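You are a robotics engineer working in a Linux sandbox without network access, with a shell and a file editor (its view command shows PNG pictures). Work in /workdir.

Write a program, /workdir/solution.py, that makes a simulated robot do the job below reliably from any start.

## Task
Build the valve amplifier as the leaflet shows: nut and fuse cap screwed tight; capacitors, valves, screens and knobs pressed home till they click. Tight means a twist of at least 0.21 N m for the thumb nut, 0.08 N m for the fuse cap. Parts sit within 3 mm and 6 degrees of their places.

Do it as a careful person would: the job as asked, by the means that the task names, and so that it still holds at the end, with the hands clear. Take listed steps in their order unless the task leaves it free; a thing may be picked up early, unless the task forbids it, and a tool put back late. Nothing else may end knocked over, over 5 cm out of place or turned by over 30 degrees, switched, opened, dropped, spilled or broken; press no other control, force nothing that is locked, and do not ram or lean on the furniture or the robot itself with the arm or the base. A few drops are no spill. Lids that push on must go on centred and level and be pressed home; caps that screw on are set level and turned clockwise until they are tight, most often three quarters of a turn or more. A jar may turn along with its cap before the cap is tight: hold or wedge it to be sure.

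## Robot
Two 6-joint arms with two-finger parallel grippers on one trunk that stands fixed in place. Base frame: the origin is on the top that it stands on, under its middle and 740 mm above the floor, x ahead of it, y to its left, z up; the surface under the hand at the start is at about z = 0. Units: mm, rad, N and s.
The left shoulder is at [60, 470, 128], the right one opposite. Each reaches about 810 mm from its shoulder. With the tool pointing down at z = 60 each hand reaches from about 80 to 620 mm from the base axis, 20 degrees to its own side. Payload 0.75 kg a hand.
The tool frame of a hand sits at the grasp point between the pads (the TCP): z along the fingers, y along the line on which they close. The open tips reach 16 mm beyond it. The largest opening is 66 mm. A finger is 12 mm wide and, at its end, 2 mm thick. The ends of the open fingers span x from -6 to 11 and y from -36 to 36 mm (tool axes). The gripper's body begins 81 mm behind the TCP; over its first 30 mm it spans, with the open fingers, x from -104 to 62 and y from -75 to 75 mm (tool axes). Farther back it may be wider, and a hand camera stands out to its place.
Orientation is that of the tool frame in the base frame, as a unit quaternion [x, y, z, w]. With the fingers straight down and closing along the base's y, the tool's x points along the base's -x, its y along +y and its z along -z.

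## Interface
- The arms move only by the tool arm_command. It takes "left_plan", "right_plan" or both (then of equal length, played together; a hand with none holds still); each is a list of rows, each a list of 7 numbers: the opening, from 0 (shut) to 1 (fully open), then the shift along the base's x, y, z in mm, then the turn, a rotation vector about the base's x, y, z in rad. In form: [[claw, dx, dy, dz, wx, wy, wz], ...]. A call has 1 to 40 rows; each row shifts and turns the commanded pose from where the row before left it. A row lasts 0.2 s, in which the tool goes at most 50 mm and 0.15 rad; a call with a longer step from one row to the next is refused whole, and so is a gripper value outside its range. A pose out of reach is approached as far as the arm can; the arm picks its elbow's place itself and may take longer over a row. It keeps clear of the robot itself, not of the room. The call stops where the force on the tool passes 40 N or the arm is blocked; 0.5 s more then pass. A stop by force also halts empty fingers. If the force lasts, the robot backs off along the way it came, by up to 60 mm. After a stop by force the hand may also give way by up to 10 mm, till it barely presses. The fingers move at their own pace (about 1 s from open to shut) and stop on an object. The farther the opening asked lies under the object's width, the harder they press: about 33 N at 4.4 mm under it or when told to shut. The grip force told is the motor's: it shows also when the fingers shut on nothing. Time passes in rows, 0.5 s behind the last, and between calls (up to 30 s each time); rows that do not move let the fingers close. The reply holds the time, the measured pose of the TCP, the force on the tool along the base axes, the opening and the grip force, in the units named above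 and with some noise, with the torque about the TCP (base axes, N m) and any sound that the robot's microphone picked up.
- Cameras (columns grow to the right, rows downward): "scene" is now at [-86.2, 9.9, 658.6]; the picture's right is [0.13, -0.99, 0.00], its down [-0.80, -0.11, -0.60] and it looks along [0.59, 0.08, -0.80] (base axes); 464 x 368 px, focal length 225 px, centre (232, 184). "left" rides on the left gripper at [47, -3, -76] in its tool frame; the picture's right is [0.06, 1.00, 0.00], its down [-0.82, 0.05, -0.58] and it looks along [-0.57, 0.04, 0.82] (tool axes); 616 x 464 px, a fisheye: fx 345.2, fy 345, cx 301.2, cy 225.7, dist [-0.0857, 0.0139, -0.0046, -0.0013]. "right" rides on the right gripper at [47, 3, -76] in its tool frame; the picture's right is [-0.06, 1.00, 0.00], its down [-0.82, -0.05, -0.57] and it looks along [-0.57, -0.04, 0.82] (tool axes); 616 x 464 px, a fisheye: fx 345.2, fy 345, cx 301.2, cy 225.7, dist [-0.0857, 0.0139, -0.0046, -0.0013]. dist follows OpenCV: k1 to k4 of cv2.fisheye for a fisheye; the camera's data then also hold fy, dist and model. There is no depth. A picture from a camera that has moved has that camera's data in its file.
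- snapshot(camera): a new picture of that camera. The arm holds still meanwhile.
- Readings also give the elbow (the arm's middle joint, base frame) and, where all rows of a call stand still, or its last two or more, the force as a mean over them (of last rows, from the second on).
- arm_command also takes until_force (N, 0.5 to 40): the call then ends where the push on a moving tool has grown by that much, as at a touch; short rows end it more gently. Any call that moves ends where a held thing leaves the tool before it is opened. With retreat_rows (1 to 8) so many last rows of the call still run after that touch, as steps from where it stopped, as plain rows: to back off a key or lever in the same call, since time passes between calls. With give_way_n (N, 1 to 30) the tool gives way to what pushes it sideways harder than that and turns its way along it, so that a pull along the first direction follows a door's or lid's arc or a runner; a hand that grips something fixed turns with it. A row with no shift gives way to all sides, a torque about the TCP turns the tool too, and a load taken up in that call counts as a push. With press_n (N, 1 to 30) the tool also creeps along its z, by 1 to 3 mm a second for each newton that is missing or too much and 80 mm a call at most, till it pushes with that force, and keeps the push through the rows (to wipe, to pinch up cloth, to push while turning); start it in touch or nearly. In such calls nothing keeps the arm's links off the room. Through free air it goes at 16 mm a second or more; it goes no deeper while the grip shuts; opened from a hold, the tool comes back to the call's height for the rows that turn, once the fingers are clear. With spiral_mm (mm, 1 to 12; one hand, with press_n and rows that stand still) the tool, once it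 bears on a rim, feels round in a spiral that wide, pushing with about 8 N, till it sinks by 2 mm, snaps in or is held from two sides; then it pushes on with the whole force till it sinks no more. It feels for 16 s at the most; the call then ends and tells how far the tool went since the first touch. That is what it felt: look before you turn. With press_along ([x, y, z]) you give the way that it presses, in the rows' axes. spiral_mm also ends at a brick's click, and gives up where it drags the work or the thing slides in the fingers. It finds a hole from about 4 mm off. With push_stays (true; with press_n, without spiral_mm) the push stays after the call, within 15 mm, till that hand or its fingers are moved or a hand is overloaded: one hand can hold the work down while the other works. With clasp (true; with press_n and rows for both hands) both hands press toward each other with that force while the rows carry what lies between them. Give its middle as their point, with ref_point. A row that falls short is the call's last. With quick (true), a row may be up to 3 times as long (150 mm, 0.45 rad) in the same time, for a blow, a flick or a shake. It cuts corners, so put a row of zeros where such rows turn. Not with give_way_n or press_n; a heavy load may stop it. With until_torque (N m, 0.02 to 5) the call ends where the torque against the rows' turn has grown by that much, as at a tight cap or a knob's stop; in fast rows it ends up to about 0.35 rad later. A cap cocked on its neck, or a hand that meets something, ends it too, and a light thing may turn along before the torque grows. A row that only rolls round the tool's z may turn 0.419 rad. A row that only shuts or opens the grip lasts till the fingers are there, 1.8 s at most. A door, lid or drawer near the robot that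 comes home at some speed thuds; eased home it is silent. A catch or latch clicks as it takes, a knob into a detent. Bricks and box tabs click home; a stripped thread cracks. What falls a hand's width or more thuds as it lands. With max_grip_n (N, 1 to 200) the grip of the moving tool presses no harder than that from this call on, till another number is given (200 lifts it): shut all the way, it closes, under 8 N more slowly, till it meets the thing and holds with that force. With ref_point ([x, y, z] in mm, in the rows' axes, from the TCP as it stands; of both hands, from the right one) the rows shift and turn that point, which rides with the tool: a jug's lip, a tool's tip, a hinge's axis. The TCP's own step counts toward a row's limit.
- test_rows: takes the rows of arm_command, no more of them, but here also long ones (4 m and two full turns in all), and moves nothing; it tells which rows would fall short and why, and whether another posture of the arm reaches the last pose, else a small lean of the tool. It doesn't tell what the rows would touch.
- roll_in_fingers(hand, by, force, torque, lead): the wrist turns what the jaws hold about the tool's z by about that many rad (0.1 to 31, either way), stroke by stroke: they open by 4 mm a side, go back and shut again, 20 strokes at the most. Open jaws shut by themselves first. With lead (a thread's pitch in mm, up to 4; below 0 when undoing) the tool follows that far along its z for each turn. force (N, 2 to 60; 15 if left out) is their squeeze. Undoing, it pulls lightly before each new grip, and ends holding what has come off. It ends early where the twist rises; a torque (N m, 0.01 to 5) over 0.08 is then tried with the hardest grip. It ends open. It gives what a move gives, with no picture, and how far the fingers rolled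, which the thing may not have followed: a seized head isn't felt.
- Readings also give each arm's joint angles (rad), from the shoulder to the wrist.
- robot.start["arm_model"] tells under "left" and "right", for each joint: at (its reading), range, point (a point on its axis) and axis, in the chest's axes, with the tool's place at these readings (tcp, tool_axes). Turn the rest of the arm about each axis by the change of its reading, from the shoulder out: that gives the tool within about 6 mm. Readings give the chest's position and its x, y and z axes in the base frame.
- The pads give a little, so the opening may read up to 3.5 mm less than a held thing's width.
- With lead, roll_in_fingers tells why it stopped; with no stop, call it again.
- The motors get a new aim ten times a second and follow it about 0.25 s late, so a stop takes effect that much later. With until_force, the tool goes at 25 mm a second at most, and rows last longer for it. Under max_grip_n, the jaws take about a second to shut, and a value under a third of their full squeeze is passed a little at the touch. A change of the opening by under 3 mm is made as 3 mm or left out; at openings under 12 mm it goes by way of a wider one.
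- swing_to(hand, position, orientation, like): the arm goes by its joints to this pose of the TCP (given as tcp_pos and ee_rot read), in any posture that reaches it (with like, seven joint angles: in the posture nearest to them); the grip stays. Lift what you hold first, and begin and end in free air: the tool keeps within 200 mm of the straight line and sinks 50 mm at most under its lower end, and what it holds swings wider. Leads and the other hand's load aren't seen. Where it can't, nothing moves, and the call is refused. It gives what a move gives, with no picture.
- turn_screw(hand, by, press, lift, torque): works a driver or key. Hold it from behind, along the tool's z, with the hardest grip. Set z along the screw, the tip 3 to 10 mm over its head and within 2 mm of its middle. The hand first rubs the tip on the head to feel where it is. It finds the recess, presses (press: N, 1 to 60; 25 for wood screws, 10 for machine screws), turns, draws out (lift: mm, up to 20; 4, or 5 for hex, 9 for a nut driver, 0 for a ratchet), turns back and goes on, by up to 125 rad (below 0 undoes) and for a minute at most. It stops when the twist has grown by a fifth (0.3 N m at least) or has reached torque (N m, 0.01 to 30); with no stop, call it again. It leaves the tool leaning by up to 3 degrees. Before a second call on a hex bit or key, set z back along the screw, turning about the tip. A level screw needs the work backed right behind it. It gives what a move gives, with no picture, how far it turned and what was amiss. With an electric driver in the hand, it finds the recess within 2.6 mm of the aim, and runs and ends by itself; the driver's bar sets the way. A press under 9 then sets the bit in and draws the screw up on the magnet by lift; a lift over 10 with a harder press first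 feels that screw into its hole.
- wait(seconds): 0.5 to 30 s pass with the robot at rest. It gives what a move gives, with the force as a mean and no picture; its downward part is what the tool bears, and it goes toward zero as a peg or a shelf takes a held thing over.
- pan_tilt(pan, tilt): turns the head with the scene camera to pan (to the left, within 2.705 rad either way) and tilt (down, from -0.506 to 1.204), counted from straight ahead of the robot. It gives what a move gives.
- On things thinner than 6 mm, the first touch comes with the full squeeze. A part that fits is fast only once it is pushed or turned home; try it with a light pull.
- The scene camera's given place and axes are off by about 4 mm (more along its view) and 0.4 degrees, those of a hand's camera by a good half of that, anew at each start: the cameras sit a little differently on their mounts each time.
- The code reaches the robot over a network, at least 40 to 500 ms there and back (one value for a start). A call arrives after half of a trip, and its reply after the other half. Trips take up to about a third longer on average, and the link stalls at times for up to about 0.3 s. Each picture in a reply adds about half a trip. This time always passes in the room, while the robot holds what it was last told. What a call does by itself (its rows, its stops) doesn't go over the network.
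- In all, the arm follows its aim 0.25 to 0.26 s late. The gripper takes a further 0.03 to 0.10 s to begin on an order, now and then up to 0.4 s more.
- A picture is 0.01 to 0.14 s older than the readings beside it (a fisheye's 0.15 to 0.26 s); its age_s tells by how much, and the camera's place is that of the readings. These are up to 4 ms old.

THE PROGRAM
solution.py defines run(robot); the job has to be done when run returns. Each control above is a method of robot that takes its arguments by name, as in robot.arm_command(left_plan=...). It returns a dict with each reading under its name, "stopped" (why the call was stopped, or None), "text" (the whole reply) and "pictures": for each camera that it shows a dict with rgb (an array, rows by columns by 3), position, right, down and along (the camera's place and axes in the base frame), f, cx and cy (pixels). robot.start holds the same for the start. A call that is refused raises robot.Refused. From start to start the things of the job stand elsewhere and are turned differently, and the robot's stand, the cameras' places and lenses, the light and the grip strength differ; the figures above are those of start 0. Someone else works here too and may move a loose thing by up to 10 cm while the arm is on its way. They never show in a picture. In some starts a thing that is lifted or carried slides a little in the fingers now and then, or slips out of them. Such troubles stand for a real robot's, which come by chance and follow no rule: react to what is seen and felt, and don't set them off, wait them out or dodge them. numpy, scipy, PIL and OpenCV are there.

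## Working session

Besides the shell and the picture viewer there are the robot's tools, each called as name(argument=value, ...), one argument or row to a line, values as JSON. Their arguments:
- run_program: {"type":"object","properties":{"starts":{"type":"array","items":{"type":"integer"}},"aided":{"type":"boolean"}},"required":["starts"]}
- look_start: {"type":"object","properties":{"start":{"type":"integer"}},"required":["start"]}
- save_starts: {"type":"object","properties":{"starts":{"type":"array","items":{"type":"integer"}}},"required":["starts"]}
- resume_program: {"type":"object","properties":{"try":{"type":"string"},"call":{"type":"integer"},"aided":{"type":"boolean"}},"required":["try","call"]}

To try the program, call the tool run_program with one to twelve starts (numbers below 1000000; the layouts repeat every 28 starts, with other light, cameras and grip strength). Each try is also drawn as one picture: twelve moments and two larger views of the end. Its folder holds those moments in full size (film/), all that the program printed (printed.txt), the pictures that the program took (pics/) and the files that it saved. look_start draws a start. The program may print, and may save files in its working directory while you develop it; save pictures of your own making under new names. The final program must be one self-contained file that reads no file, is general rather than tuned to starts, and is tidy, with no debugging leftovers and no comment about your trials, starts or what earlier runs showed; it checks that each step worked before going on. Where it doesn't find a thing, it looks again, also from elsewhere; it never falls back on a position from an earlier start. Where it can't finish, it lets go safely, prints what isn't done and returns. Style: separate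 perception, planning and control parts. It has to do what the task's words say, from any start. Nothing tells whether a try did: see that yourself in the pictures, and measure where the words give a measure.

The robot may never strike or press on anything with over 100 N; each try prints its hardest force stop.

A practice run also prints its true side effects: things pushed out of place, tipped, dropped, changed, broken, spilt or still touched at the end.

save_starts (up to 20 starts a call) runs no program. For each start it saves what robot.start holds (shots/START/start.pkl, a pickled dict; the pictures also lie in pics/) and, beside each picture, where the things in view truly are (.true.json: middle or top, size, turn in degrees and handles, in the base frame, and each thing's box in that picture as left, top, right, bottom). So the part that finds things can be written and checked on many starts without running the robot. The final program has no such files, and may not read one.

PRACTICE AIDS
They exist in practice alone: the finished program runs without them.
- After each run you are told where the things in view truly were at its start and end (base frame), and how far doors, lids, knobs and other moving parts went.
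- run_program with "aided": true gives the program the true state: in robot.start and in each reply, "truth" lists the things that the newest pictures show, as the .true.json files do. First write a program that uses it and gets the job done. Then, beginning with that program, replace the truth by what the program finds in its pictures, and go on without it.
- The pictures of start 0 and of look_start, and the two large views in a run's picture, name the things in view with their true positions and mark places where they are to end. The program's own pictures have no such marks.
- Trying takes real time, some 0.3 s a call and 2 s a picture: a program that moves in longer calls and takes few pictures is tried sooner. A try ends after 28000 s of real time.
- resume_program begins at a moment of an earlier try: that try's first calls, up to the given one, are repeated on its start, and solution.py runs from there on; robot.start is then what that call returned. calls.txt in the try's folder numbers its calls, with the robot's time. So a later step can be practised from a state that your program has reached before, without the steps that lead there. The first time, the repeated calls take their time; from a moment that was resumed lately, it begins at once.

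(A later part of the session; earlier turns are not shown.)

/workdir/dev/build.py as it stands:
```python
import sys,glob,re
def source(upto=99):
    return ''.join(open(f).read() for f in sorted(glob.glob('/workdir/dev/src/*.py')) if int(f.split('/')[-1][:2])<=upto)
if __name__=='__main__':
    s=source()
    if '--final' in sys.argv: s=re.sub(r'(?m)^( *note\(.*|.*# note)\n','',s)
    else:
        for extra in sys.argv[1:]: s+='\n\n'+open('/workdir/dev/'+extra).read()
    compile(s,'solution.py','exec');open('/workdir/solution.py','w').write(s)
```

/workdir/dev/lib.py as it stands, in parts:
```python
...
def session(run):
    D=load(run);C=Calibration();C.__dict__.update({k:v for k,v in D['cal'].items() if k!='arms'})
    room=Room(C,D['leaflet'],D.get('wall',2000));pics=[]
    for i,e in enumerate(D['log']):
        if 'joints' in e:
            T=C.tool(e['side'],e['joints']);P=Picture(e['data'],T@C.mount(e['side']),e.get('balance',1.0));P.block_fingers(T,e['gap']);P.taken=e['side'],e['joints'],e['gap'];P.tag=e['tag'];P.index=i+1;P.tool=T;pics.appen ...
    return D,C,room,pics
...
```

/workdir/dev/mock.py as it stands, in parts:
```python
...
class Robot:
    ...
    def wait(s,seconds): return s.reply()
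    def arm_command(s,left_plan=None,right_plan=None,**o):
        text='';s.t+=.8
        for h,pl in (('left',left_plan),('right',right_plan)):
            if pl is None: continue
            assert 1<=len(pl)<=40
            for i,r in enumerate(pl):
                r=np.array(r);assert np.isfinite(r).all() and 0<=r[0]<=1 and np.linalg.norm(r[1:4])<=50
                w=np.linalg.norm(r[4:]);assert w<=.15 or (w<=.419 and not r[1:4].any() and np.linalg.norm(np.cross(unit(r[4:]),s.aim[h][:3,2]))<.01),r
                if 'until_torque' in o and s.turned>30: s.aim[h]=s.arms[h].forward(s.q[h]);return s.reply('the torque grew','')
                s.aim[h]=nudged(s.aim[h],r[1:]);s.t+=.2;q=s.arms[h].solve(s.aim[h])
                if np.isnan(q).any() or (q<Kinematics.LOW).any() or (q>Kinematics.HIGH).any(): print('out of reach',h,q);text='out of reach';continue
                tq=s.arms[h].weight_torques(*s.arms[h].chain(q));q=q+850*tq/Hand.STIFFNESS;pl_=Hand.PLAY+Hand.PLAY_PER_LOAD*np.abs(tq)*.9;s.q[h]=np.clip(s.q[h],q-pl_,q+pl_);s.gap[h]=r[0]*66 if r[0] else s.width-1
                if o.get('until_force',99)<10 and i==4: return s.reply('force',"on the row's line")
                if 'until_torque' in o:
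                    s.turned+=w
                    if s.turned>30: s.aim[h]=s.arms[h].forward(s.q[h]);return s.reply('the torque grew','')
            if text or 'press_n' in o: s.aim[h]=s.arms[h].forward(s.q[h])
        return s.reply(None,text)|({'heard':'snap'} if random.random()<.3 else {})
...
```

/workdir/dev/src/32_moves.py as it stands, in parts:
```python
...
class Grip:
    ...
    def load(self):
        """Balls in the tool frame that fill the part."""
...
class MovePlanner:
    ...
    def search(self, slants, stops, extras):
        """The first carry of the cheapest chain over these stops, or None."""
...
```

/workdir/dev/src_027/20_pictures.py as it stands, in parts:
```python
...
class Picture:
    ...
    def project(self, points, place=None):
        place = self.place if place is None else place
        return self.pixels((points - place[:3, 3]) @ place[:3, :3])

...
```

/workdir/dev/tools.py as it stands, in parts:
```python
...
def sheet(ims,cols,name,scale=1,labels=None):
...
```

run_program(
  starts=[421,434,397,414,392,396,398,403,418,419],
  aided=true,
)

```text
start 421: the program ran to its end; ended at 528 s after 201 calls; force stops 0; side effects: none; picture: runs/036_start421/film.png
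truly, at the start (base frame, mm): amplifier chassis middle [320.0, 61.0, 46.0], turned 10.0 degrees; ring transformer middle [298.0, 507.0, 15.0], turned 96.0 degrees; clamp disc middle [413.0, 263.0, 6.0], turned 0.0 degrees; fuse middle [288.0, -119.0, 20.0], turned -74.0 degrees; thumb nut middle [610.0, -238.0, 7.0], turned -95.0 degrees; blue capacitor middle [366.0, -101.0, 15.0], turned -103.0 degrees; blue capacitor middle [424.0, -223.0, 15.0], turned 45.0 degrees; red rectifier valve middle [442.0, -109.0, 13.0], turned 154.0 degrees; large black valve middle [409.0, 403.0, 16.0], turned 58.0 degrees; large black valve middle [266.0, 421.0, 16.0], turned 41.0 degrees; small green valve middle [141.0, 249.0, 10.0], turned -150.0 degrees; valve screen middle [245.0, -255.0, 15.0], turned 72.0 degrees; small green valve middle [438.0, -330.0, 10.0], turned -46.0 degrees; valve screen middle [548.0, 383.0, 15.0], turned 5.0 degrees; small green valve middle [322.0, 259.0, 10.0], turned 51.0 degrees; valve screen middle [530.0, -339.0, 15.0], turned 77.0 degrees
truly, at the end (base frame, mm): amplifier chassis middle [320.0, 61.0, 46.0], turned 10.0 degrees; ring transformer middle [204.0, 102.0, 55.0], turned 21.0 degrees; clamp disc middle [331.0, 224.0, 6.0], turned 1.0 degrees; fuse middle [288.0, -119.0, 20.0], turned -74.0 degrees; thumb nut middle [610.0, -238.0, 7.0], turned -95.0 degrees; blue capacitor middle [366.0, -101.0, 15.0], turned -103.0 degrees; blue capacitor middle [424.0, -223.0, 15.0], turned 45.0 degrees; red rectifier valve middle [442.0, -109.0, 13.0], turned 154.0 degrees; large black valve middle [409.0, 403.0, 16.0], turned 58.0 degrees; large black valve middle [266.0, 421.0, 16.0], turned 41.0 degrees; small green valve middle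 [141.0, 249.0, 10.0], turned -150.0 degrees; valve screen middle [245.0, -255.0, 15.0], turned 72.0 degrees; small green valve middle [438.0, -330.0, 10.0], turned -46.0 degrees; valve screen middle [548.0, 383.0, 15.0], turned 5.0 degrees; small green valve middle [284.0, 309.0, 10.0], turned 67.0 degrees; valve screen middle [530.0, -339.0, 15.0], turned 77.0 degrees
GIVEN UP no clamp disc is to be seen where a hand gets at it
Stopped, since no clamp disc is to be seen where a hand gets at it. Not done: clamp disc, thumb nut, fuse, fuse cap.

start 434: the program ran to its end; ended at 811 s after 313 calls; force stops 0; side effects: none; picture: runs/036_start434/film.png
truly, at the start (base frame, mm): amplifier chassis middle [348.0, 50.0, 46.0], turned -90.0 degrees; ring transformer middle [363.0, 343.0, 15.0], turned -96.0 degrees; clamp disc middle [169.0, 210.0, 6.0], turned 141.0 degrees; fuse middle [391.0, -196.0, 20.0], turned -90.0 degrees; thumb nut middle [335.0, -237.0, 7.0], turned 111.0 degrees; blue capacitor middle [259.0, -216.0, 15.0], turned 16.0 degrees; blue capacitor middle [580.0, -233.0, 15.0], turned -8.0 degrees; red rectifier valve middle [206.0, -119.0, 13.0], turned -105.0 degrees; large black valve middle [255.0, 467.0, 16.0], turned 169.0 degrees; large black valve middle [357.0, 512.0, 16.0], turned 33.0 degrees; small green valve middle [324.0, 267.0, 10.0], turned 135.0 degrees; valve screen middle [164.0, 56.0, 15.0], turned 141.0 degrees; small green valve middle [317.0, -311.0, 10.0], turned -69.0 degrees; valve screen middle [447.0, 434.0, 15.0], turned 177.0 degrees; small green valve middle [397.0, 256.0, 10.0], turned -17.0 degrees; valve screen middle [389.0, -289.0, 15.0], turned -81.0 degrees
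truly, at the end (base frame, mm): amplifier chassis middle [348.0, 50.0, 46.0], turned -90.0 degrees; ring transformer middle [408.0, 158.0, 55.0], turned -141.0 degrees; clamp disc middle [409.0, 158.0, 75.0], turned 139.0 degrees; thumb nut middle [408.0, 158.0, 88.0], turned 150.0 degrees; blue capacitor middle [259.0, -216.0, 15.0], turned 16.0 degrees; blue capacitor middle [580.0, -233.0, 15.0], turned -8.0 degrees; red rectifier valve middle [206.0, -119.0, 13.0], turned -105.0 degrees; large black valve middle [255.0, 467.0, 16.0], turned 169.0 degrees; large black valve middle [357.0, 512.0, 16.0], turned 33.0 degrees; small green valve middle [324.0, 267.0, 10.0], turned 135.0 degrees; valve screen middle [144.0, 116.0, 15.0], turned -138.0 degrees; small green valve middle [317.0, -311.0, 10.0], turned -69.0 degrees; valve screen middle [447.0, 434.0, 15.0], turned 177.0 degrees; small green valve middle [397.0, 256.0, 10.0], turned -17.0 degrees; valve screen middle [389.0, -289.0, 15.0], turned -81.0 degrees; red knob middle [262.0, -330.0, 10.0], turned 101.0 degrees
The amplifier is built.

start 397: the program ran to its end; ended at 829 s after 335 calls; force stops 0; side effects: none; picture: runs/036_start397/film.png
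truly, at the start (base frame, mm): amplifier chassis middle [379.0, 64.0, 46.0], turned -86.0 degrees; ring transformer middle [550.0, 351.0, 15.0], turned 9.0 degrees; clamp disc middle [345.0, 311.0, 6.0], turned 82.0 degrees; fuse middle [307.0, -145.0, 20.0], turned -94.0 degrees; thumb nut middle [226.0, -127.0, 7.0], turned -131.0 degrees; blue capacitor middle [255.0, -204.0, 15.0], turned 101.0 degrees; blue capacitor middle [377.0, -252.0, 15.0], turned 41.0 degrees; red rectifier valve middle [406.0, -169.0, 13.0], turned 88.0 degrees; large black valve middle [163.0, 222.0, 16.0], turned 6.0 degrees; large black valve middle [251.0, 444.0, 16.0], turned 71.0 degrees; small green valve middle [343.0, 402.0, 10.0], turned -152.0 degrees; valve screen middle [277.0, -287.0, 15.0], turned 134.0 degrees; small green valve middle [545.0, -341.0, 10.0], turned -22.0 degrees; valve screen middle [495.0, 445.0, 15.0], turned 11.0 degrees; small green valve middle [237.0, 347.0, 10.0], turned 106.0 degrees; valve screen middle [449.0, -291.0, 15.0], turned 93.0 degrees
truly, at the end (base frame, mm): amplifier chassis middle [377.0, 64.0, 46.0], turned -86.0 degrees; ring transformer middle [430.0, 175.0, 55.0], turned -40.0 degrees; clamp disc middle [431.0, 176.0, 75.0], turned 49.0 degrees; fuse middle [447.0, -49.0, 56.0], turned -76.0 degrees; thumb nut middle [430.0, 176.0, 88.0], turned -148.0 degrees; blue capacitor middle [255.0, -204.0, 15.0], turned 101.0 degrees; blue capacitor middle [377.0, -252.0, 15.0], turned 41.0 degrees; red rectifier valve middle [406.0, -169.0, 13.0], turned 88.0 degrees; large black valve middle [163.0, 222.0, 16.0], turned 6.0 degrees; large black valve middle [251.0, 444.0, 16.0], turned 71.0 degrees; small green valve middle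 [343.0, 402.0, 10.0], turned -152.0 degrees; valve screen middle [277.0, -287.0, 15.0], turned 134.0 degrees; small green valve middle [545.0, -341.0, 10.0], turned -22.0 degrees; valve screen middle [495.0, 445.0, 15.0], turned 11.0 degrees; small green valve middle [237.0, 347.0, 10.0], turned 106.0 degrees; valve screen middle [449.0, -291.0, 15.0], turned 93.0 degrees
The amplifier is built.

start 414: the program ran to its end; ended at 764 s after 322 calls; force stops 0; side effects: none; picture: runs/036_start414/film.png
truly, at the start (base frame, mm): amplifier chassis middle [298.0, 0.0, 46.0], turned -90.0 degrees; ring transformer middle [162.0, 304.0, 15.0], turned -106.0 degrees; clamp disc middle [299.0, 319.0, 6.0], turned 115.0 degrees; fuse middle [252.0, -206.0, 20.0], turned -102.0 degrees; thumb nut middle [431.0, -316.0, 7.0], turned -86.0 degrees; blue capacitor middle [224.0, -264.0, 15.0], turned -87.0 degrees; blue capacitor middle [135.0, 29.0, 15.0], turned -45.0 degrees; red rectifier valve middle [339.0, -208.0, 13.0], turned -146.0 degrees; large black valve middle [475.0, 426.0, 16.0], turned -52.0 degrees; large black valve middle [344.0, 231.0, 16.0], turned -95.0 degrees; small green valve middle [456.0, 257.0, 10.0], turned -90.0 degrees; valve screen middle [502.0, -289.0, 15.0], turned 166.0 degrees; small green valve middle [410.0, -194.0, 10.0], turned -70.0 degrees; valve screen middle [61.0, 135.0, 15.0], turned 42.0 degrees; small green valve middle [587.0, 241.0, 10.0], turned 81.0 degrees; valve screen middle [324.0, -286.0, 15.0], turned 72.0 degrees
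truly, at the end (base frame, mm): amplifier chassis middle [298.0, 0.0, 46.0], turned -90.0 degrees; ring transformer middle [358.0, 107.0, 55.0], turned -113.0 degrees; clamp disc middle [359.0, 107.0, 75.0], turned 76.0 degrees; thumb nut middle [358.0, 108.0, 88.0], turned -71.0 degrees; blue capacitor middle [224.0, -264.0, 15.0], turned -87.0 degrees; blue capacitor middle [135.0, 29.0, 15.0], turned -45.0 degrees; red rectifier valve middle [339.0, -208.0, 13.0], turned -146.0 degrees; large black valve middle [475.0, 426.0, 16.0], turned -52.0 degrees; large black valve middle [344.0, 231.0, 16.0], turned -95.0 degrees; small green valve middle [456.0, 257.0, 10.0], turned -90.0 degrees; valve screen middle [502.0, -289.0, 15.0], turned 166.0 degrees; small green valve middle [410.0, -194.0, 10.0], turned -70.0 degrees; valve screen middle [61.0, 135.0, 15.0], turned 42.0 degrees; small green valve middle [587.0, 241.0, 10.0], turned 81.0 degrees; valve screen middle [324.0, -286.0, 15.0], turned 72.0 degrees; red knob middle [234.0, 212.0, 10.0], turned 171.0 degrees
The amplifier is built.

start 392: the program ran to its end; ended at 799 s after 321 calls; force stops 0; side effects: none; picture: runs/036_start392/film.png
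truly, at the start (base frame, mm): amplifier chassis middle [348.0, 50.0, 46.0], turned -90.0 degrees; ring transformer middle [305.0, 281.0, 15.0], turned -163.0 degrees; clamp disc middle [333.0, 503.0, 6.0], turned -27.0 degrees; fuse middle [368.0, -166.0, 20.0], turned -111.0 degrees; thumb nut middle [416.0, -222.0, 7.0], turned 70.0 degrees; blue capacitor middle [147.0, 90.0, 15.0], turned -35.0 degrees; blue capacitor middle [451.0, -152.0, 15.0], turned 165.0 degrees; red rectifier valve middle [221.0, -144.0, 13.0], turned 112.0 degrees; large black valve middle [598.0, 455.0, 16.0], turned 178.0 degrees; large black valve middle [409.0, 277.0, 16.0], turned 124.0 degrees; small green valve middle [514.0, 365.0, 10.0], turned -3.0 degrees; valve screen middle [107.0, -8.0, 15.0], turned 62.0 degrees; small green valve middle [358.0, -254.0, 10.0], turned -146.0 degrees; valve screen middle [171.0, 355.0, 15.0], turned -126.0 degrees; small green valve middle [223.0, 435.0, 10.0], turned 142.0 degrees; valve screen middle [537.0, -203.0, 15.0], turned 108.0 degrees
truly, at the end (base frame, mm): amplifier chassis middle [348.0, 50.0, 46.0], turned -90.0 degrees; ring transformer middle [408.0, 158.0, 55.0], turned 167.0 degrees; clamp disc middle [408.0, 157.0, 75.0], turned -104.0 degrees; thumb nut middle [408.0, 158.0, 88.0], turned 82.0 degrees; blue capacitor middle [147.0, 90.0, 15.0], turned -35.0 degrees; blue capacitor middle [451.0, -152.0, 15.0], turned 165.0 degrees; red rectifier valve middle [221.0, -144.0, 13.0], turned 112.0 degrees; large black valve middle [598.0, 455.0, 16.0], turned 178.0 degrees; large black valve middle [409.0, 277.0, 16.0], turned 124.0 degrees; small green valve middle [514.0, 365.0, 10.0], turned -3.0 degrees; valve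 screen middle [107.0, -8.0, 15.0], turned 62.0 degrees; small green valve middle [358.0, -254.0, 10.0], turned -146.0 degrees; valve screen middle [171.0, 355.0, 15.0], turned -126.0 degrees; small green valve middle [223.0, 435.0, 10.0], turned 142.0 degrees; valve screen middle [537.0, -203.0, 15.0], turned 108.0 degrees; red knob middle [109.0, -203.0, 10.0], turned -157.0 degrees
The amplifier is built.

start 396: the program ran to its end; ended at 488 s after 204 calls; force stops 0; side effects: none; picture: runs/036_start396/film.png
truly, at the start (base frame, mm): amplifier chassis middle [348.0, 50.0, 46.0], turned -90.0 degrees; ring transformer middle [532.0, 376.0, 15.0], turned 87.0 degrees; clamp disc middle [276.0, 341.0, 6.0], turned 85.0 degrees; fuse middle [412.0, -153.0, 20.0], turned -110.0 degrees; thumb nut middle [375.0, -226.0, 7.0], turned 24.0 degrees; blue capacitor middle [275.0, -166.0, 15.0], turned 114.0 degrees; blue capacitor middle [185.0, -92.0, 15.0], turned -104.0 degrees; red rectifier valve middle [591.0, -320.0, 13.0], turned 36.0 degrees; large black valve middle [405.0, 366.0, 16.0], turned -19.0 degrees; large black valve middle [467.0, 267.0, 16.0], turned -26.0 degrees; small green valve middle [193.0, 486.0, 10.0], turned -65.0 degrees; valve screen middle [121.0, -74.0, 15.0], turned -72.0 degrees; small green valve middle [480.0, -87.0, 10.0], turned 161.0 degrees; valve screen middle [169.0, 199.0, 15.0], turned -55.0 degrees; small green valve middle [226.0, 264.0, 10.0], turned 175.0 degrees; valve screen middle [490.0, -215.0, 15.0], turned -167.0 degrees
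truly, at the end (base frame, mm): amplifier chassis middle [348.0, 50.0, 46.0], turned -90.0 degrees; ring transformer middle [408.0, 159.0, 55.0], turned 35.0 degrees; clamp disc middle [367.0, 234.0, 6.0], turned -73.0 degrees; fuse middle [412.0, -153.0, 20.0], turned -110.0 degrees; thumb nut middle [375.0, -226.0, 7.0], turned 24.0 degrees; blue capacitor middle [275.0, -166.0, 15.0], turned 114.0 degrees; blue capacitor middle [185.0, -92.0, 15.0], turned -104.0 degrees; red rectifier valve middle [591.0, -320.0, 13.0], turned 36.0 degrees; large black valve middle [405.0, 366.0, 16.0], turned -19.0 degrees; large black valve middle [467.0, 267.0, 16.0], turned -26.0 degrees; small green valve middle [193.0, 486.0, 10.0], turned -65.0 degrees; valve screen middle [121.0, -74.0, 15.0], turned -72.0 degrees; small green valve middle [480.0, -87.0, 10.0], turned 161.0 degrees; valve screen middle [169.0, 199.0, 15.0], turned -55.0 degrees; small green valve middle [226.0, 264.0, 10.0], turned 175.0 degrees; valve screen middle [490.0, -215.0, 15.0], turned -167.0 degrees
GIVEN UP no clamp disc is to be seen where a hand gets at it
Stopped, since no clamp disc is to be seen where a hand gets at it. Not done: clamp disc, thumb nut, fuse, fuse cap.

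start 398: the program ran to its end; ended at 845 s after 355 calls; force stops 0; side effects: none; picture: runs/036_start398/film.png
truly, at the start (base frame, mm): amplifier chassis middle [346.0, 72.0, 46.0], turned -89.0 degrees; ring transformer middle [364.0, 307.0, 15.0], turned 43.0 degrees; clamp disc middle [343.0, 501.0, 6.0], turned -102.0 degrees; fuse middle [318.0, -154.0, 20.0], turned -93.0 degrees; thumb nut middle [136.0, -356.0, 7.0], turned -5.0 degrees; blue capacitor middle [484.0, -271.0, 15.0], turned -176.0 degrees; blue capacitor middle [192.0, -29.0, 15.0], turned -89.0 degrees; red rectifier valve middle [483.0, -209.0, 13.0], turned -15.0 degrees; large black valve middle [523.0, 330.0, 16.0], turned 154.0 degrees; large black valve middle [388.0, 405.0, 16.0], turned -129.0 degrees; small green valve middle [244.0, 488.0, 10.0], turned -125.0 degrees; valve screen middle [413.0, -140.0, 15.0], turned -72.0 degrees; small green valve middle [252.0, -166.0, 10.0], turned -52.0 degrees; valve screen middle [568.0, 438.0, 15.0], turned 6.0 degrees; small green valve middle [146.0, 255.0, 10.0], turned -58.0 degrees; valve screen middle [60.0, -104.0, 15.0], turned -139.0 degrees
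truly, at the end (base frame, mm): amplifier chassis middle [345.0, 72.0, 46.0], turned -90.0 degrees; ring transformer middle [405.0, 179.0, 55.0], turned 6.0 degrees; clamp disc middle [406.0, 179.0, 75.0], turned -176.0 degrees; fuse middle [408.0, -46.0, 56.0], turned -78.0 degrees; thumb nut middle [405.0, 180.0, 88.0], turned -134.0 degrees; blue capacitor middle [484.0, -271.0, 15.0], turned -176.0 degrees; blue capacitor middle [192.0, -29.0, 15.0], turned -89.0 degrees; red rectifier valve middle [483.0, -209.0, 13.0], turned -15.0 degrees; large black valve middle [523.0, 330.0, 16.0], turned 154.0 degrees; large black valve middle [388.0, 405.0, 16.0], turned -129.0 degrees; small green valve middle [244.0, 488.0, 10.0], turned -125.0 degrees; valve screen middle [413.0, -140.0, 15.0], turned -72.0 degrees; small green valve middle [252.0, -166.0, 10.0], turned -52.0 degrees; valve screen middle [568.0, 438.0, 15.0], turned 6.0 degrees; small green valve middle [146.0, 255.0, 10.0], turned -58.0 degrees; valve screen middle [60.0, -104.0, 15.0], turned -139.0 degrees
The amplifier is built.

start 403: the program ran to its end; ended at 697 s after 320 calls; force stops 0; side effects: none; picture: runs/036_start403/film.png
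truly, at the start (base frame, mm): amplifier chassis middle [348.0, 50.0, 46.0], turned -90.0 degrees; ring transformer middle [340.0, 392.0, 15.0], turned -168.0 degrees; clamp disc middle [320.0, 262.0, 6.0], turned 81.0 degrees; fuse middle [385.0, -164.0, 20.0], turned -110.0 degrees; thumb nut middle [213.0, -71.0, 7.0], turned -103.0 degrees; blue capacitor middle [562.0, -236.0, 15.0], turned -149.0 degrees; blue capacitor middle [273.0, -158.0, 15.0], turned 166.0 degrees; red rectifier valve middle [284.0, -277.0, 13.0], turned 142.0 degrees; large black valve middle [577.0, 339.0, 16.0], turned -52.0 degrees; large black valve middle [388.0, 501.0, 16.0], turned -150.0 degrees; small green valve middle [89.0, 91.0, 10.0], turned -11.0 degrees; valve screen middle [479.0, 35.0, 15.0], turned 97.0 degrees; small green valve middle [211.0, -247.0, 10.0], turned -62.0 degrees; valve screen middle [157.0, 335.0, 15.0], turned 76.0 degrees; small green valve middle [495.0, 331.0, 10.0], turned 122.0 degrees; valve screen middle [103.0, -117.0, 15.0], turned -133.0 degrees
truly, at the end (base frame, mm): amplifier chassis middle [348.0, 50.0, 46.0], turned -90.0 degrees; ring transformer middle [409.0, 158.0, 55.0], turned 139.0 degrees; clamp disc middle [409.0, 158.0, 75.0], turned 50.0 degrees; thumb nut middle [408.0, 158.0, 88.0], turned -164.0 degrees; blue capacitor middle [562.0, -236.0, 15.0], turned -149.0 degrees; blue capacitor middle [273.0, -158.0, 15.0], turned 166.0 degrees; red rectifier valve middle [284.0, -277.0, 13.0], turned 142.0 degrees; large black valve middle [577.0, 339.0, 16.0], turned -52.0 degrees; large black valve middle [388.0, 501.0, 16.0], turned -150.0 degrees; small green valve middle [89.0, 91.0, 10.0], turned -11.0 degrees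; valve screen middle [479.0, 35.0, 15.0], turned 97.0 degrees; small green valve middle [211.0, -247.0, 10.0], turned -62.0 degrees; valve screen middle [157.0, 335.0, 15.0], turned 76.0 degrees; small green valve middle [495.0, 331.0, 10.0], turned 122.0 degrees; valve screen middle [103.0, -117.0, 15.0], turned -133.0 degrees; red knob middle [466.0, -292.0, 10.0], turned -34.0 degrees
The amplifier is built.

start 418: the program ran to its end; ended at 891 s after 343 calls; force stops 0; side effects: none; picture: runs/036_start418/film.png
truly, at the start (base frame, mm): amplifier chassis middle [298.0, 0.0, 46.0], turned -90.0 degrees; ring transformer middle [247.0, 368.0, 15.0], turned -79.0 degrees; clamp disc middle [400.0, 250.0, 6.0], turned -11.0 degrees; fuse middle [215.0, -193.0, 20.0], turned -90.0 degrees; thumb nut middle [146.0, -159.0, 7.0], turned -50.0 degrees; blue capacitor middle [346.0, -258.0, 15.0], turned -169.0 degrees; blue capacitor middle [274.0, -318.0, 15.0], turned -107.0 degrees; red rectifier valve middle [362.0, -386.0, 13.0], turned -112.0 degrees; large black valve middle [142.0, 149.0, 16.0], turned 67.0 degrees; large black valve middle [506.0, 345.0, 16.0], turned -5.0 degrees; small green valve middle [509.0, 299.0, 10.0], turned -174.0 degrees; valve screen middle [89.0, -246.0, 15.0], turned -131.0 degrees; small green valve middle [436.0, -13.0, 10.0], turned -57.0 degrees; valve screen middle [92.0, 22.0, 15.0], turned -65.0 degrees; small green valve middle [282.0, 233.0, 10.0], turned -102.0 degrees; valve screen middle [522.0, -339.0, 15.0], turned -42.0 degrees
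truly, at the end (base frame, mm): amplifier chassis middle [298.0, 1.0, 46.0], turned -90.0 degrees; ring transformer middle [357.0, 109.0, 55.0], turned -116.0 degrees; clamp disc middle [356.0, 109.0, 75.0], turned -41.0 degrees; fuse middle [361.0, -117.0, 56.0], turned -83.0 degrees; thumb nut middle [357.0, 109.0, 88.0], turned -95.0 degrees; blue capacitor middle [346.0, -258.0, 15.0], turned -169.0 degrees; blue capacitor middle [274.0, -318.0, 15.0], turned -107.0 degrees; red rectifier valve middle [362.0, -386.0, 13.0], turned -112.0 degrees; large black valve middle [142.0, 149.0, 16.0], turned 67.0 degrees; large black valve middle [506.0, 345.0, 16.0], turned -5.0 degrees; small green valve middle [509.0, 299.0, 10.0], turned -174.0 degrees; valve screen middle [89.0, -246.0, 15.0], turned -131.0 degrees; small green valve middle [436.0, -13.0, 10.0], turned -57.0 degrees; valve screen middle [92.0, 22.0, 15.0], turned -65.0 degrees; small green valve middle [282.0, 233.0, 10.0], turned -102.0 degrees; valve screen middle [522.0, -339.0, 15.0], turned -42.0 degrees
The amplifier is built.

start 419: the program ran to its end; ended at 689 s after 294 calls; force stops 0; side effects: none; picture: runs/036_start419/film.png
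truly, at the start (base frame, mm): amplifier chassis middle [303.0, 144.0, 46.0], turned 176.0 degrees; ring transformer middle [310.0, 311.0, 15.0], turned -151.0 degrees; clamp disc middle [454.0, 393.0, 6.0], turned 180.0 degrees; fuse middle [269.0, -38.0, 20.0], turned -71.0 degrees; thumb nut middle [331.0, 2.0, 7.0], turned -9.0 degrees; blue capacitor middle [389.0, -84.0, 15.0], turned -173.0 degrees; blue capacitor middle [414.0, -223.0, 15.0], turned -88.0 degrees; red rectifier valve middle [157.0, -59.0, 13.0], turned -57.0 degrees; large black valve middle [95.0, 327.0, 16.0], turned -75.0 degrees; large black valve middle [370.0, 541.0, 16.0], turned -89.0 degrees; small green valve middle [275.0, 415.0, 10.0], turned -33.0 degrees; valve screen middle [437.0, -148.0, 15.0], turned -161.0 degrees; small green valve middle [393.0, -291.0, 10.0], turned 106.0 degrees; valve screen middle [206.0, 516.0, 15.0], turned 178.0 degrees; small green valve middle [297.0, 566.0, 10.0], turned -100.0 degrees; valve screen middle [571.0, -128.0, 15.0], turned -142.0 degrees
truly, at the end (base frame, mm): amplifier chassis middle [303.0, 144.0, 46.0], turned 176.0 degrees; ring transformer middle [407.0, 77.0, 55.0], turned -65.0 degrees; clamp disc middle [407.0, 76.0, 75.0], turned -117.0 degrees; thumb nut middle [407.0, 76.0, 88.0], turned 86.0 degrees; blue capacitor middle [389.0, -84.0, 15.0], turned -173.0 degrees; blue capacitor middle [414.0, -223.0, 15.0], turned -88.0 degrees; red rectifier valve middle [157.0, -59.0, 13.0], turned -57.0 degrees; large black valve middle [95.0, 327.0, 16.0], turned -75.0 degrees; large black valve middle [370.0, 541.0, 16.0], turned -89.0 degrees; small green valve middle [275.0, 415.0, 10.0], turned -33.0 degrees; valve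 screen middle [437.0, -148.0, 15.0], turned -161.0 degrees; small green valve middle [393.0, -291.0, 10.0], turned 106.0 degrees; valve screen middle [206.0, 516.0, 15.0], turned 178.0 degrees; small green valve middle [297.0, 566.0, 10.0], turned -100.0 degrees; valve screen middle [571.0, -128.0, 15.0], turned -142.0 degrees; red knob middle [500.0, -237.0, 10.0], turned 29.0 degrees
The amplifier is built.
```

```bash
cd /workdir/runs; for s in 421 396; do echo == $s; sed -n '/===== clamp disc/,$p' 036_start$s/notes.txt | cut -c1-190; done; cat /workdir/dev/show.sh
```

```text
== 421
[76 195s] ===== clamp disc
[78 199s] look clamp disc standing fit 0.96 view 1.00 way 0.00 0.00 moved [ 0.7 -0.6  0. ] turn 0.00
[78 199s] plan left 0 0.03 16.00 [412.4 260.3   5.5] [0. 0. 1.] -> None
[81 205s]    settled 2 [ 1.5 -0.5  0.7] [-0.3 -0.4 -0.1]
[83 209s] at False [ 0.1  0.5 -2.4] [ 2.3 -0.7  3.2]
[84 211s] at False [0.2 0.3 0.6] [-3.5  0.2  3.1]
[85 213s] gap 20.70 of 21.60
[85 213s] taken [ 3.  -1.6 20.2] [  0.   -0.1 -57.3]
[86 215s]     stopped in row 4 (left hand): the held thing left the tool; the commanded pose is now the measured one
[86 215s] TROUBLE the part has slipped out of the fingers
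[93 226s] search clamp disc 150 [(([413.4, 263.6,   5.5]), 'standing', np.float64(0.68))]
[95 233s] look clamp disc standing fit 0.95 view 1.00 way 0.00 0.00 moved [ 1.3 -0.2  0. ] turn 0.00
[95 233s] plan left 10 2.93 16.00 [414.7 263.4   5.5] [0. 0. 1.] -> None
[97 238s]    settled 1 [ 0.1  1.  -1.6] [0.  0.4 0. ]
[99 242s] at False [-0.5  0.4  0.6] [ 1.2 -0.5  3.9]
[100 243s] gap 20.70 of 21.60
[100 243s] taken [ 1.7 -0.1 21.1] [  9.8  -0.1 -56.5]
[101 245s] gap 20.70 of 21.60
[102 248s]     stopped in row 7 (left hand): the held thing left the tool; the commanded pose is now the measured one
[102 248s] TROUBLE the part has slipped out of the fingers
[107 255s] search clamp disc 150 [(([329.7, 221.2,   5.5]), 'upside down', np.float64(0.59))]
[107 255s] TROUBLE no clamp disc is to be seen where a hand gets at it
[138 336s] search clamp disc 2000 [(([330.6, 221. ,   5.5]), 'upside down', np.float64(0.65))]
[138 336s] TROUBLE no clamp disc is to be seen where a hand gets at it
[170 428s] search clamp disc 2000 [(([330.6, 221.2,   5.5]), 'upside down', np.float64(0.65))]
[170 428s] TROUBLE no clamp disc is to be seen where a hand gets at it
[200 510s] search clamp disc 2000 [(([330.7, 221.2,   5.5]), 'upside down', np.float64(0.7))]
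[200 510s] TROUBLE no clamp disc is to be seen where a hand gets at it
[200 510s] GIVEN UP no clamp disc is to be seen where a hand gets at it
[201 528s] END cpu 109.87 MB 320
== 396
[77 182s] ===== clamp disc
[79 185s] look clamp disc standing fit 0.97 view 1.00 way 0.00 0.00 moved [ 1.2 -0.7  0. ] turn 0.00
[79 185s] plan left 0 0.20 16.00 [279.3 336.    5.5] [0. 0. 1.] -> None
[80 188s]    settled 0 [-0.6  1.  -3.9] [ 0.1  0.5 -0.5]
[82 191s] at False [0.1 0.4 0.3] [ 0.6 -0.5  3.4]
[83 193s] gap 20.80 of 21.60
[83 193s] taken [ 2.8  0.3 20.2] [ -0.   -0.1 -57.3]
[84 194s] gap 20.80 of 21.60
[85 197s]     stopped in row 6 (left hand): the held thing left the tool; the commanded pose is now the measured one
[85 197s] TROUBLE the part has slipped out of the fingers
[90 203s] search clamp disc 150 [(([319.5, 299.6,   5.5]), 'standing', np.float64(0.55))]
[92 208s] look clamp disc standing fit 0.98 view 1.00 way 0.00 0.00 moved [ 2.  -0.9  0. ] turn 0.00
[92 208s] plan left 10 3.12 16.00 [321.4 298.7   5.5] [0. 0. 1.] -> None
[94 212s]    settled 1 [ 0.8 -0.3 -2.7] [-0.1 -0.1 -0.2]
[96 216s] at False [ 0.2 -0.  -0.8] [ 1.8 -0.5  3. ]
[97 218s] gap 20.50 of 21.60
[97 218s] taken [ 0.3 -0.4 22.7] [ 10.    0.1 -56.4]
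[98 219s] gap 20.50 of 21.60
[99 221s]     stopped in row 6 (left hand): the held thing left the tool; the commanded pose is now the measured one
[99 221s] TROUBLE the part has slipped out of the fingers
[106 230s] search clamp disc 150 [(([369.5, 230.4,   5.5]), 'upside down', np.float64(0.71))]
[106 230s] TROUBLE no clamp disc is to be seen where a hand gets at it
[137 301s] search clamp disc 2000 [(([368.3, 230.6,   5.5]), 'upside down', np.float64(0.48))]
[137 301s] TROUBLE no clamp disc is to be seen where a hand gets at it
[171 385s] search clamp disc 2000 [(([370.2, 231.1,   5.5]), 'upside down', np.float64(0.43))]
[171 385s] TROUBLE no clamp disc is to be seen where a hand gets at it
[203 467s] search clamp disc 2000 [(([370.4, 230.3,   5.5]), 'upside down', np.float64(0.61))]
[203 467s] TROUBLE no clamp disc is to be seen where a hand gets at it
[203 467s] GIVEN UP no clamp disc is to be seen where a hand gets at it
[204 488s] END cpu 118.85 MB 301
show () 
{ 
    awk -v a=$2 -v b=$3 '{n=substr($1,2)+0; if(n>=a&&n<=b) print}' /workdir/runs/${B:-025}_start$1/notes.txt | grep -v -E "\] gap |changed by as much|torque grew" | sed -E 's/ +/ /g; s/\[ /[/g; s/ \]/]/g' | cut -c1-170
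}
```

```bash
cd /workdir/dev; grep -c "slipped" /workdir/runs/02[4-6]_start*/notes.txt /workdir/runs/036_start*/notes.txt | grep -v ":0" | sed 's#/workdir/runs/##; s#/notes.txt##' | tr '\n' ' '; echo; for f in /workdir/runs/0{15,19,24,25,26,36}_start*/notes.txt; do awk -v f=$(echo $f | cut -d/ -f4) '/=====/{s=$4" "$5} /TROUBLE.*slipped out/{printf "%s:%s%s; ", f, s, $1}' $f; done; echo; cat > t126.py <<'EOF'
from lib import *
ims=[];labs=[]
for run,calls in (('036_start421',(100,108)),('036_start396',(97,107))):
    D,C,room,pics=session(run)
    for P in pics:
        if calls[0]<P.index<=calls[1]:
            e=D['log'][P.index-1];t=[t for t in e.get('truth',[]) if t[0]=='clamp disc'];print(run,P.index,t)
            if t:
                c=P.project(np.array([t[0][1]],float))[0].astype(int);im=np.clip(P.smooth,0,255).astype(np.uint8)
                if 0<c[0]<616 and 0<c[1]<464:
                    im=cv2.copyMakeBorder(im,60,60,60,60,0)[c[1]:c[1]+120,c[0]:c[0]+120];ims.append(cv2.resize(im,(300,300),interpolation=cv2.INTER_CUBIC));labs.append('%s %d'%(run[-3:],P.index))
sheet(ims[:8],4,'disc',labels=labs[:8])
EOF
OMP_NUM_THREADS=1 python3 t126.py
```

```text
025_start367:2 025_start373:1 025_start374:2 025_start379:2 025_start386:2 025_start389:2 025_start391:2 036_start396:2 036_start397:1 036_start418:2 036_start421:2 036_start434:1 
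019_start316:V1 [678; 019_start316:GAIN [860; 019_start318:transformer [57; 025_start373:thumb nut[120; 036_start396:clamp disc[85; 036_start396:clamp disc[99; 036_start397:transformer [58; 036_start418:clamp disc[77; 036_start418:thumb nut[111; 036_start421:clamp disc[86; 036_start421:clamp disc[102; 036_start434:clamp disc[77; 
036_start421 103 [('clamp disc', [331.0, 224.0, 6.0], 180, [0.0, 11.0])]
036_start421 107 [('clamp disc', [331.0, 224.0, 6.0], 180, [0.0, 11.0])]
036_start396 100 [('clamp disc', [367.0, 234.0, 6.0], 180, [0.0, 11.0])]
036_start396 104 [('clamp disc', [367.0, 234.0, 6.0], 180, [0.0, 11.0])]
036_start396 106 [('clamp disc', [367.0, 234.0, 6.0], 180, [0.0, 11.0])]
```

```bash
cd /workdir/runs; head -c 700 027_start421/calls.txt; echo; grep -c "left the tool" 02[4-7]_start*/calls.txt 02[4-6]_start*/notes.txt 036*/notes.txt 036*/calls.txt| grep -v ":0" | tr '\n' ' '; echo; ls 036_start421 027_start421; for s in 434 418 397; do grep -B7 -A3 "slipped out" 036_start$s/notes.txt | cut -c1-150; done
```

```text
1 3.1 s arm_command
2 5.6 s arm_command
3 6.0 s snapshot
4 10.9 s arm_command
5 11.3 s snapshot
6 14.2 s arm_command
7 14.5 s snapshot
8 19.7 s arm_command
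9 20.1 s snapshot
10 24.6 s arm_command
11 25.0 s snapshot
12 28.2 s arm_command
13 28.6 s snapshot
14 32.0 s arm_command
15 32.4 s snapshot
16 36.1 s arm_command
17 36.5 s snapshot
18 39.2 s arm_command
19 39.6 s snapshot
20 43.6 s arm_command
21 44.0 s snapshot
22 47.3 s arm_command
23 47.7 s snapshot
24 51.1 s arm_command
25 51.4 s snapshot
26 55.4 s arm_command
27 55.8 s snapshot
28 59.7 s arm_command
29 60.1 s snapshot
30 63.1 s arm_command
31 70.3 s arm_command
32 70.7 s snapshot
33 74.1 s arm_command
34 74.5 s snapshot
35 80.7 s ar
025_start373/notes.txt:1 036_start396/notes.txt:2 036_start397/notes.txt:1 036_start418/notes.txt:2 036_start421/notes.txt:2 036_start434/notes.txt:1 
027_start421:
calls.txt
film
film.png
pics
printed.txt
solution.py

036_start421:
calls.txt
film
film.png
log.pkl
notes.txt
pics
printed.txt
solution.py
[70 179s] look clamp disc standing fit 0.91 view 1.00 way 0.00 0.00 moved [-0.2  0.4  0. ] turn 0.00
[70 179s] plan left 0 0.18 16.00 [173.5 209.1   5.5] [0. 0. 1.] -> None
[73 185s]    settled 2 [ 0.2  0.2 -2.2] [ 0.   0.1 -0.3]
[75 189s] at False [-0.4 -0.4  0.5] [ 0.2 -0.4  2.7]
[76 191s] gap 21.00 of 21.60
[76 191s] taken [ 2.6 -0.4 20. ] [  0.3  -0.  -57.3]
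[77 193s]     stopped in row 4 (left hand): the held thing left the tool; the commanded pose is now the measured one
[77 193s] TROUBLE the part has slipped out of the fingers
[84 203s] search clamp disc 150 [(([174.3, 209.9,   5.5]), 'standing', np.float64(0.76))]
[86 209s] look clamp disc standing fit 0.92 view 1.00 way 0.00 0.00 moved [ 0.2 -0.9  0. ] turn 0.00
[86 209s] plan left 10 3.10 16.00 [174.4 209.    5.5] [0. 0. 1.] -> None
[70 181s] plan left 0 0.14 16.00 [402.3 247.2   5.5] [0. 0. 1.] -> None
[72 186s]    settled 1 [-1.  -0.5  2.2] [-0.2 -0.3  0. ]
[74 189s] at False [-1.3  0.2  0.1] [ 1.1 -0.4  7.4]
[75 191s] gap 20.50 of 21.60
[75 191s] taken [ 5.5  0.6 20.8] [ -0.5  -0.1 -57.3]
[76 193s] gap 20.50 of 21.60
[77 196s]     stopped in row 6 (left hand): the held thing left the tool; the commanded pose is now the measured one
[77 196s] TROUBLE the part has slipped out of the fingers
[82 203s] search clamp disc 150 [(([393.5, 187.2,   5.5]), 'standing', np.float64(0.61))]
[84 207s] look clamp disc standing fit 0.95 view 1.00 way 0.00 0.00 moved [-0.2 -0.2  0. ] turn 0.00
[84 207s] plan left -10 3.29 16.00 [393.3 187.1   5.5] [0. 0. 1.] -> None
--
[105 250s] look thumb nut standing fit 0.95 view 1.00 way 0.00 0.00 moved [-0.4  0.7  0. ] turn 0.00
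[105 250s] plan right 20 19.58 16.00 [ 143.8 -158.6    7. ] [0. 0. 1.] -> (([ 140., -100.,    7.]), 'standing')
[107 256s]    settled 1 [-1.3 -0.4 -0.3] [-0.1  0.3 -0.1]
[109 259s] at False [ 0.4 -1.1 -0.1] [0.2 1.7 3.5]
[110 261s] gap 26.60 of 28
[110 261s] taken [-3.4 -0.9 20.3] [ 19.7   0.  -53.8]
[111 264s]     stopped in row 4 (right hand): the held thing left the tool; the commanded pose is now the measured one
[111 264s] TROUBLE the part has slipped out of the fingers
[118 273s] search thumb nut 150 [(([ 125.6, -153.5,    7. ]), 'standing', np.float64(0.73))]
[121 286s] look thumb nut standing fit 0.85 view 1.00 way 0.00 0.00 moved [-0.7 -1.   0. ] turn 0.00
[121 286s] plan left -28 19.32 16.00 [ 124.8 -154.5    7. ] [0. 0. 1.] -> (([380., 220.,   7.]), 'standing')
[51 145s] plan left 0 0.18 8.00 [551.2 353.   15. ] [0. 0. 1.] -> None
[53 149s]    settled 1 [ 0.3 -1.  -2. ] [ 0.   0.2 -0.1]
[55 154s] at False [-1.  -0.9  0.2] [ 2.  -0.3  3. ]
[56 155s] gap 57.40 of 58
[56 155s] taken [ 3.5 -0.1 21.3] [ -0.    0.2 -57.3]
[57 157s] gap 58.50 of 58
[58 158s]     stopped in row 1 (left hand): the held thing left the tool; the commanded pose is now the measured one
[58 158s] TROUBLE the part has slipped out of the fingers
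[65 168s] search ring transformer 150 [(([556.4, 367.9,  15. ]), 'standing', np.float64(0.45))]
[67 173s] look ring transformer standing fit 0.55 view 1.00 way 0.00 0.00 moved [-1.6  0.4  0. ] turn 0.00
[67 173s] plan left -10 3.19 8.00 [554.9 368.3  15. ] [0. 0. 1.] -> None
```

View /workdir/v/disc.png

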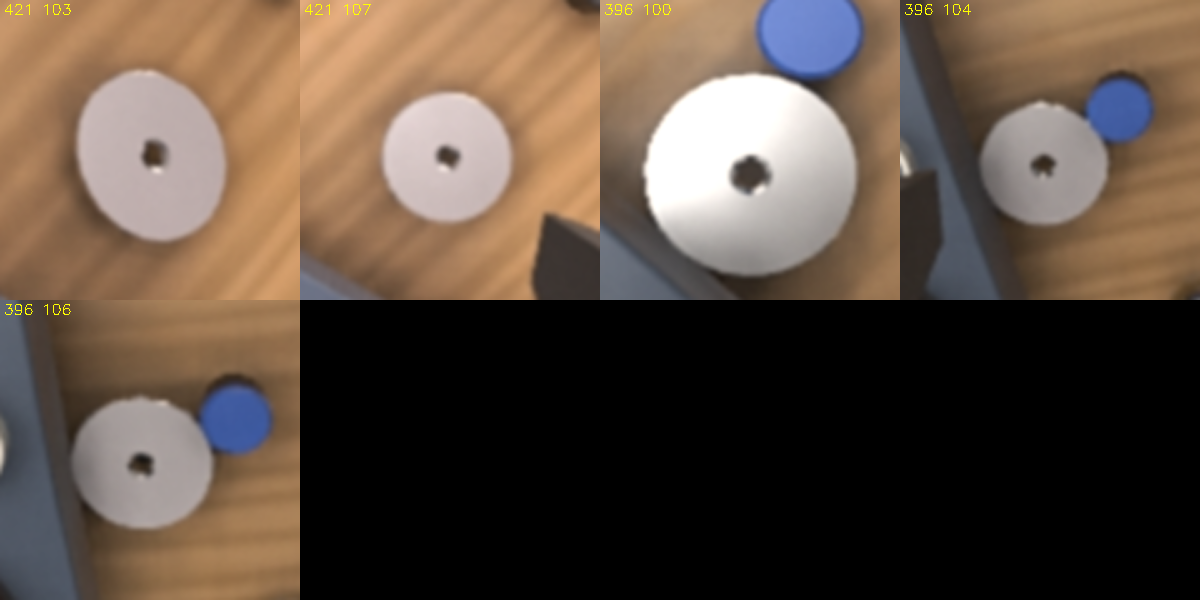

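```bash
cd /workdir/dev; diff src_026/40_hand.py src/40_hand.py | cut -c1-160 | head -150
```

```text
134c134,135
<         return self.send(self.rows_through([self.aim, taut]) + self.rows_through([taut, end], pace) + self.still(rest), **options)
---
>         rows = self.rows_through([self.aim, taut]) + self.rows_through([taut, end], pace)
>         return self.send(rows + self.still(rest), **options)
140a142,146
>     def relax(self):
>         """Takes the command back to where the arm stands, so that it stays there when it lets go of something fixed."""
>         self.send(self.rows_through([self.aim, self.arm.forward(self.against_weight(self.joints))]) + self.still(2))
>         self.strain = np.zeros(6)
> 
154c160
<         """Goes on down, in short steps, by what the arm has fallen short of a goal; tells whether it bears on something."""
---
>         """Steps on down by what the arm has fallen short of a goal; tells whether it bears on something."""
```

```bash
cd /workdir/dev; cat > t127.py <<'EOF'
from lib import *
for run,a,b in (('026_start396',None,None),('036_start396',83,85),('036_start396',97,99),('036_start421',85,86),('036_start434',76,77),('036_start397',56,58)):
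    D=load(run);G=D['log']
    if a is None:
        import re
        L=open('/workdir/runs/%s/notes.txt'%run).read();a=int(re.search(r'\[(\d+) \S+ taken',L[L.index('===== clamp disc'):])[1]);b=a+2
    print(run,'truth' in ''.join(str(e.keys()) for e in G))
    for i in range(a,b+1):
        e=G[i-1];side='left';P=e['args'].get('left_plan')
        print('  ',i,{k:v for k,v in e['args'].items() if 'plan' not in k},len(P),'claw',P[:,0].max(),'steps',np.linalg.norm(P[:8,1:4],axis=1).round(0),'z %.0f'%e['o']['left_tcp_pos'][2],e['o']['left_finger_gap'],e['o']['left_grasp_force'],e['o'].get('heard'),e['text'][:60])
EOF
OMP_NUM_THREADS=1 python3 t127.py
```

```text
026_start396 True
   84 {} 3 claw 0.0 steps [0. 0. 0.] z 19 20.8 31.9 None 
   85 {} 4 claw 0.0 steps [ 9. 14. 17. 17.] z 65 20.8 32.2 None 
   86 {} 12 claw 0.0 steps [11. 23. 33. 31. 30. 28. 27. 25.] z 149 20.8 31.8 None 
036_start396 True
   83 {} 3 claw 0.0 steps [0. 0. 0.] z 19 20.8 31.6 None 
   84 {} 4 claw 0.0 steps [ 9. 14. 16. 16.] z 64 20.8 31.8 None 
   85 {} 12 claw 0.0 steps [11. 23. 32. 31. 30. 28. 27. 25.] z 115 0.0 25.2 None stopped in row 6 (left hand): the held thing left the tool; 
036_start396 True
   97 {} 3 claw 0.0 steps [0. 0. 0.] z 21 20.5 32.2 None 
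   98 {} 4 claw 0.0 steps [11. 14. 16. 16.] z 67 20.5 32.2 None 
   99 {} 11 claw 0.0 steps [10. 21. 30. 28. 27. 25. 23. 22.] z 120 0.0 25.1 None stopped in row 6 (left hand): the held thing left the tool; 
036_start421 True
   85 {} 3 claw 0.0 steps [0. 0. 0.] z 18 20.7 33.2 None 
   86 {} 4 claw 0.0 steps [15. 14. 16. 16.] z 63 0.0 25.9 None stopped in row 4 (left hand): the held thing left the tool; 
036_start434 True
   76 {} 3 claw 0.0 steps [0. 0. 0.] z 20 21.0 33.1 None 
   77 {} 4 claw 0.0 steps [10. 14. 16. 16.] z 67 0.0 25.6 None stopped in row 4 (left hand): the held thing left the tool; 
036_start397 True
   56 {} 3 claw 0.0 steps [0. 0. 0.] z 22 57.4 32.7 None 
   57 {} 5 claw 0.0 steps [ 7. 13. 13. 15. 15.] z 63 58.5 0.2 None 
   58 {} 11 claw 0.0 steps [14. 24. 35. 35. 34. 34. 34. 33.] z 70 0.0 26.1 None stopped in row 1 (left hand): the held thing left the tool; 
```

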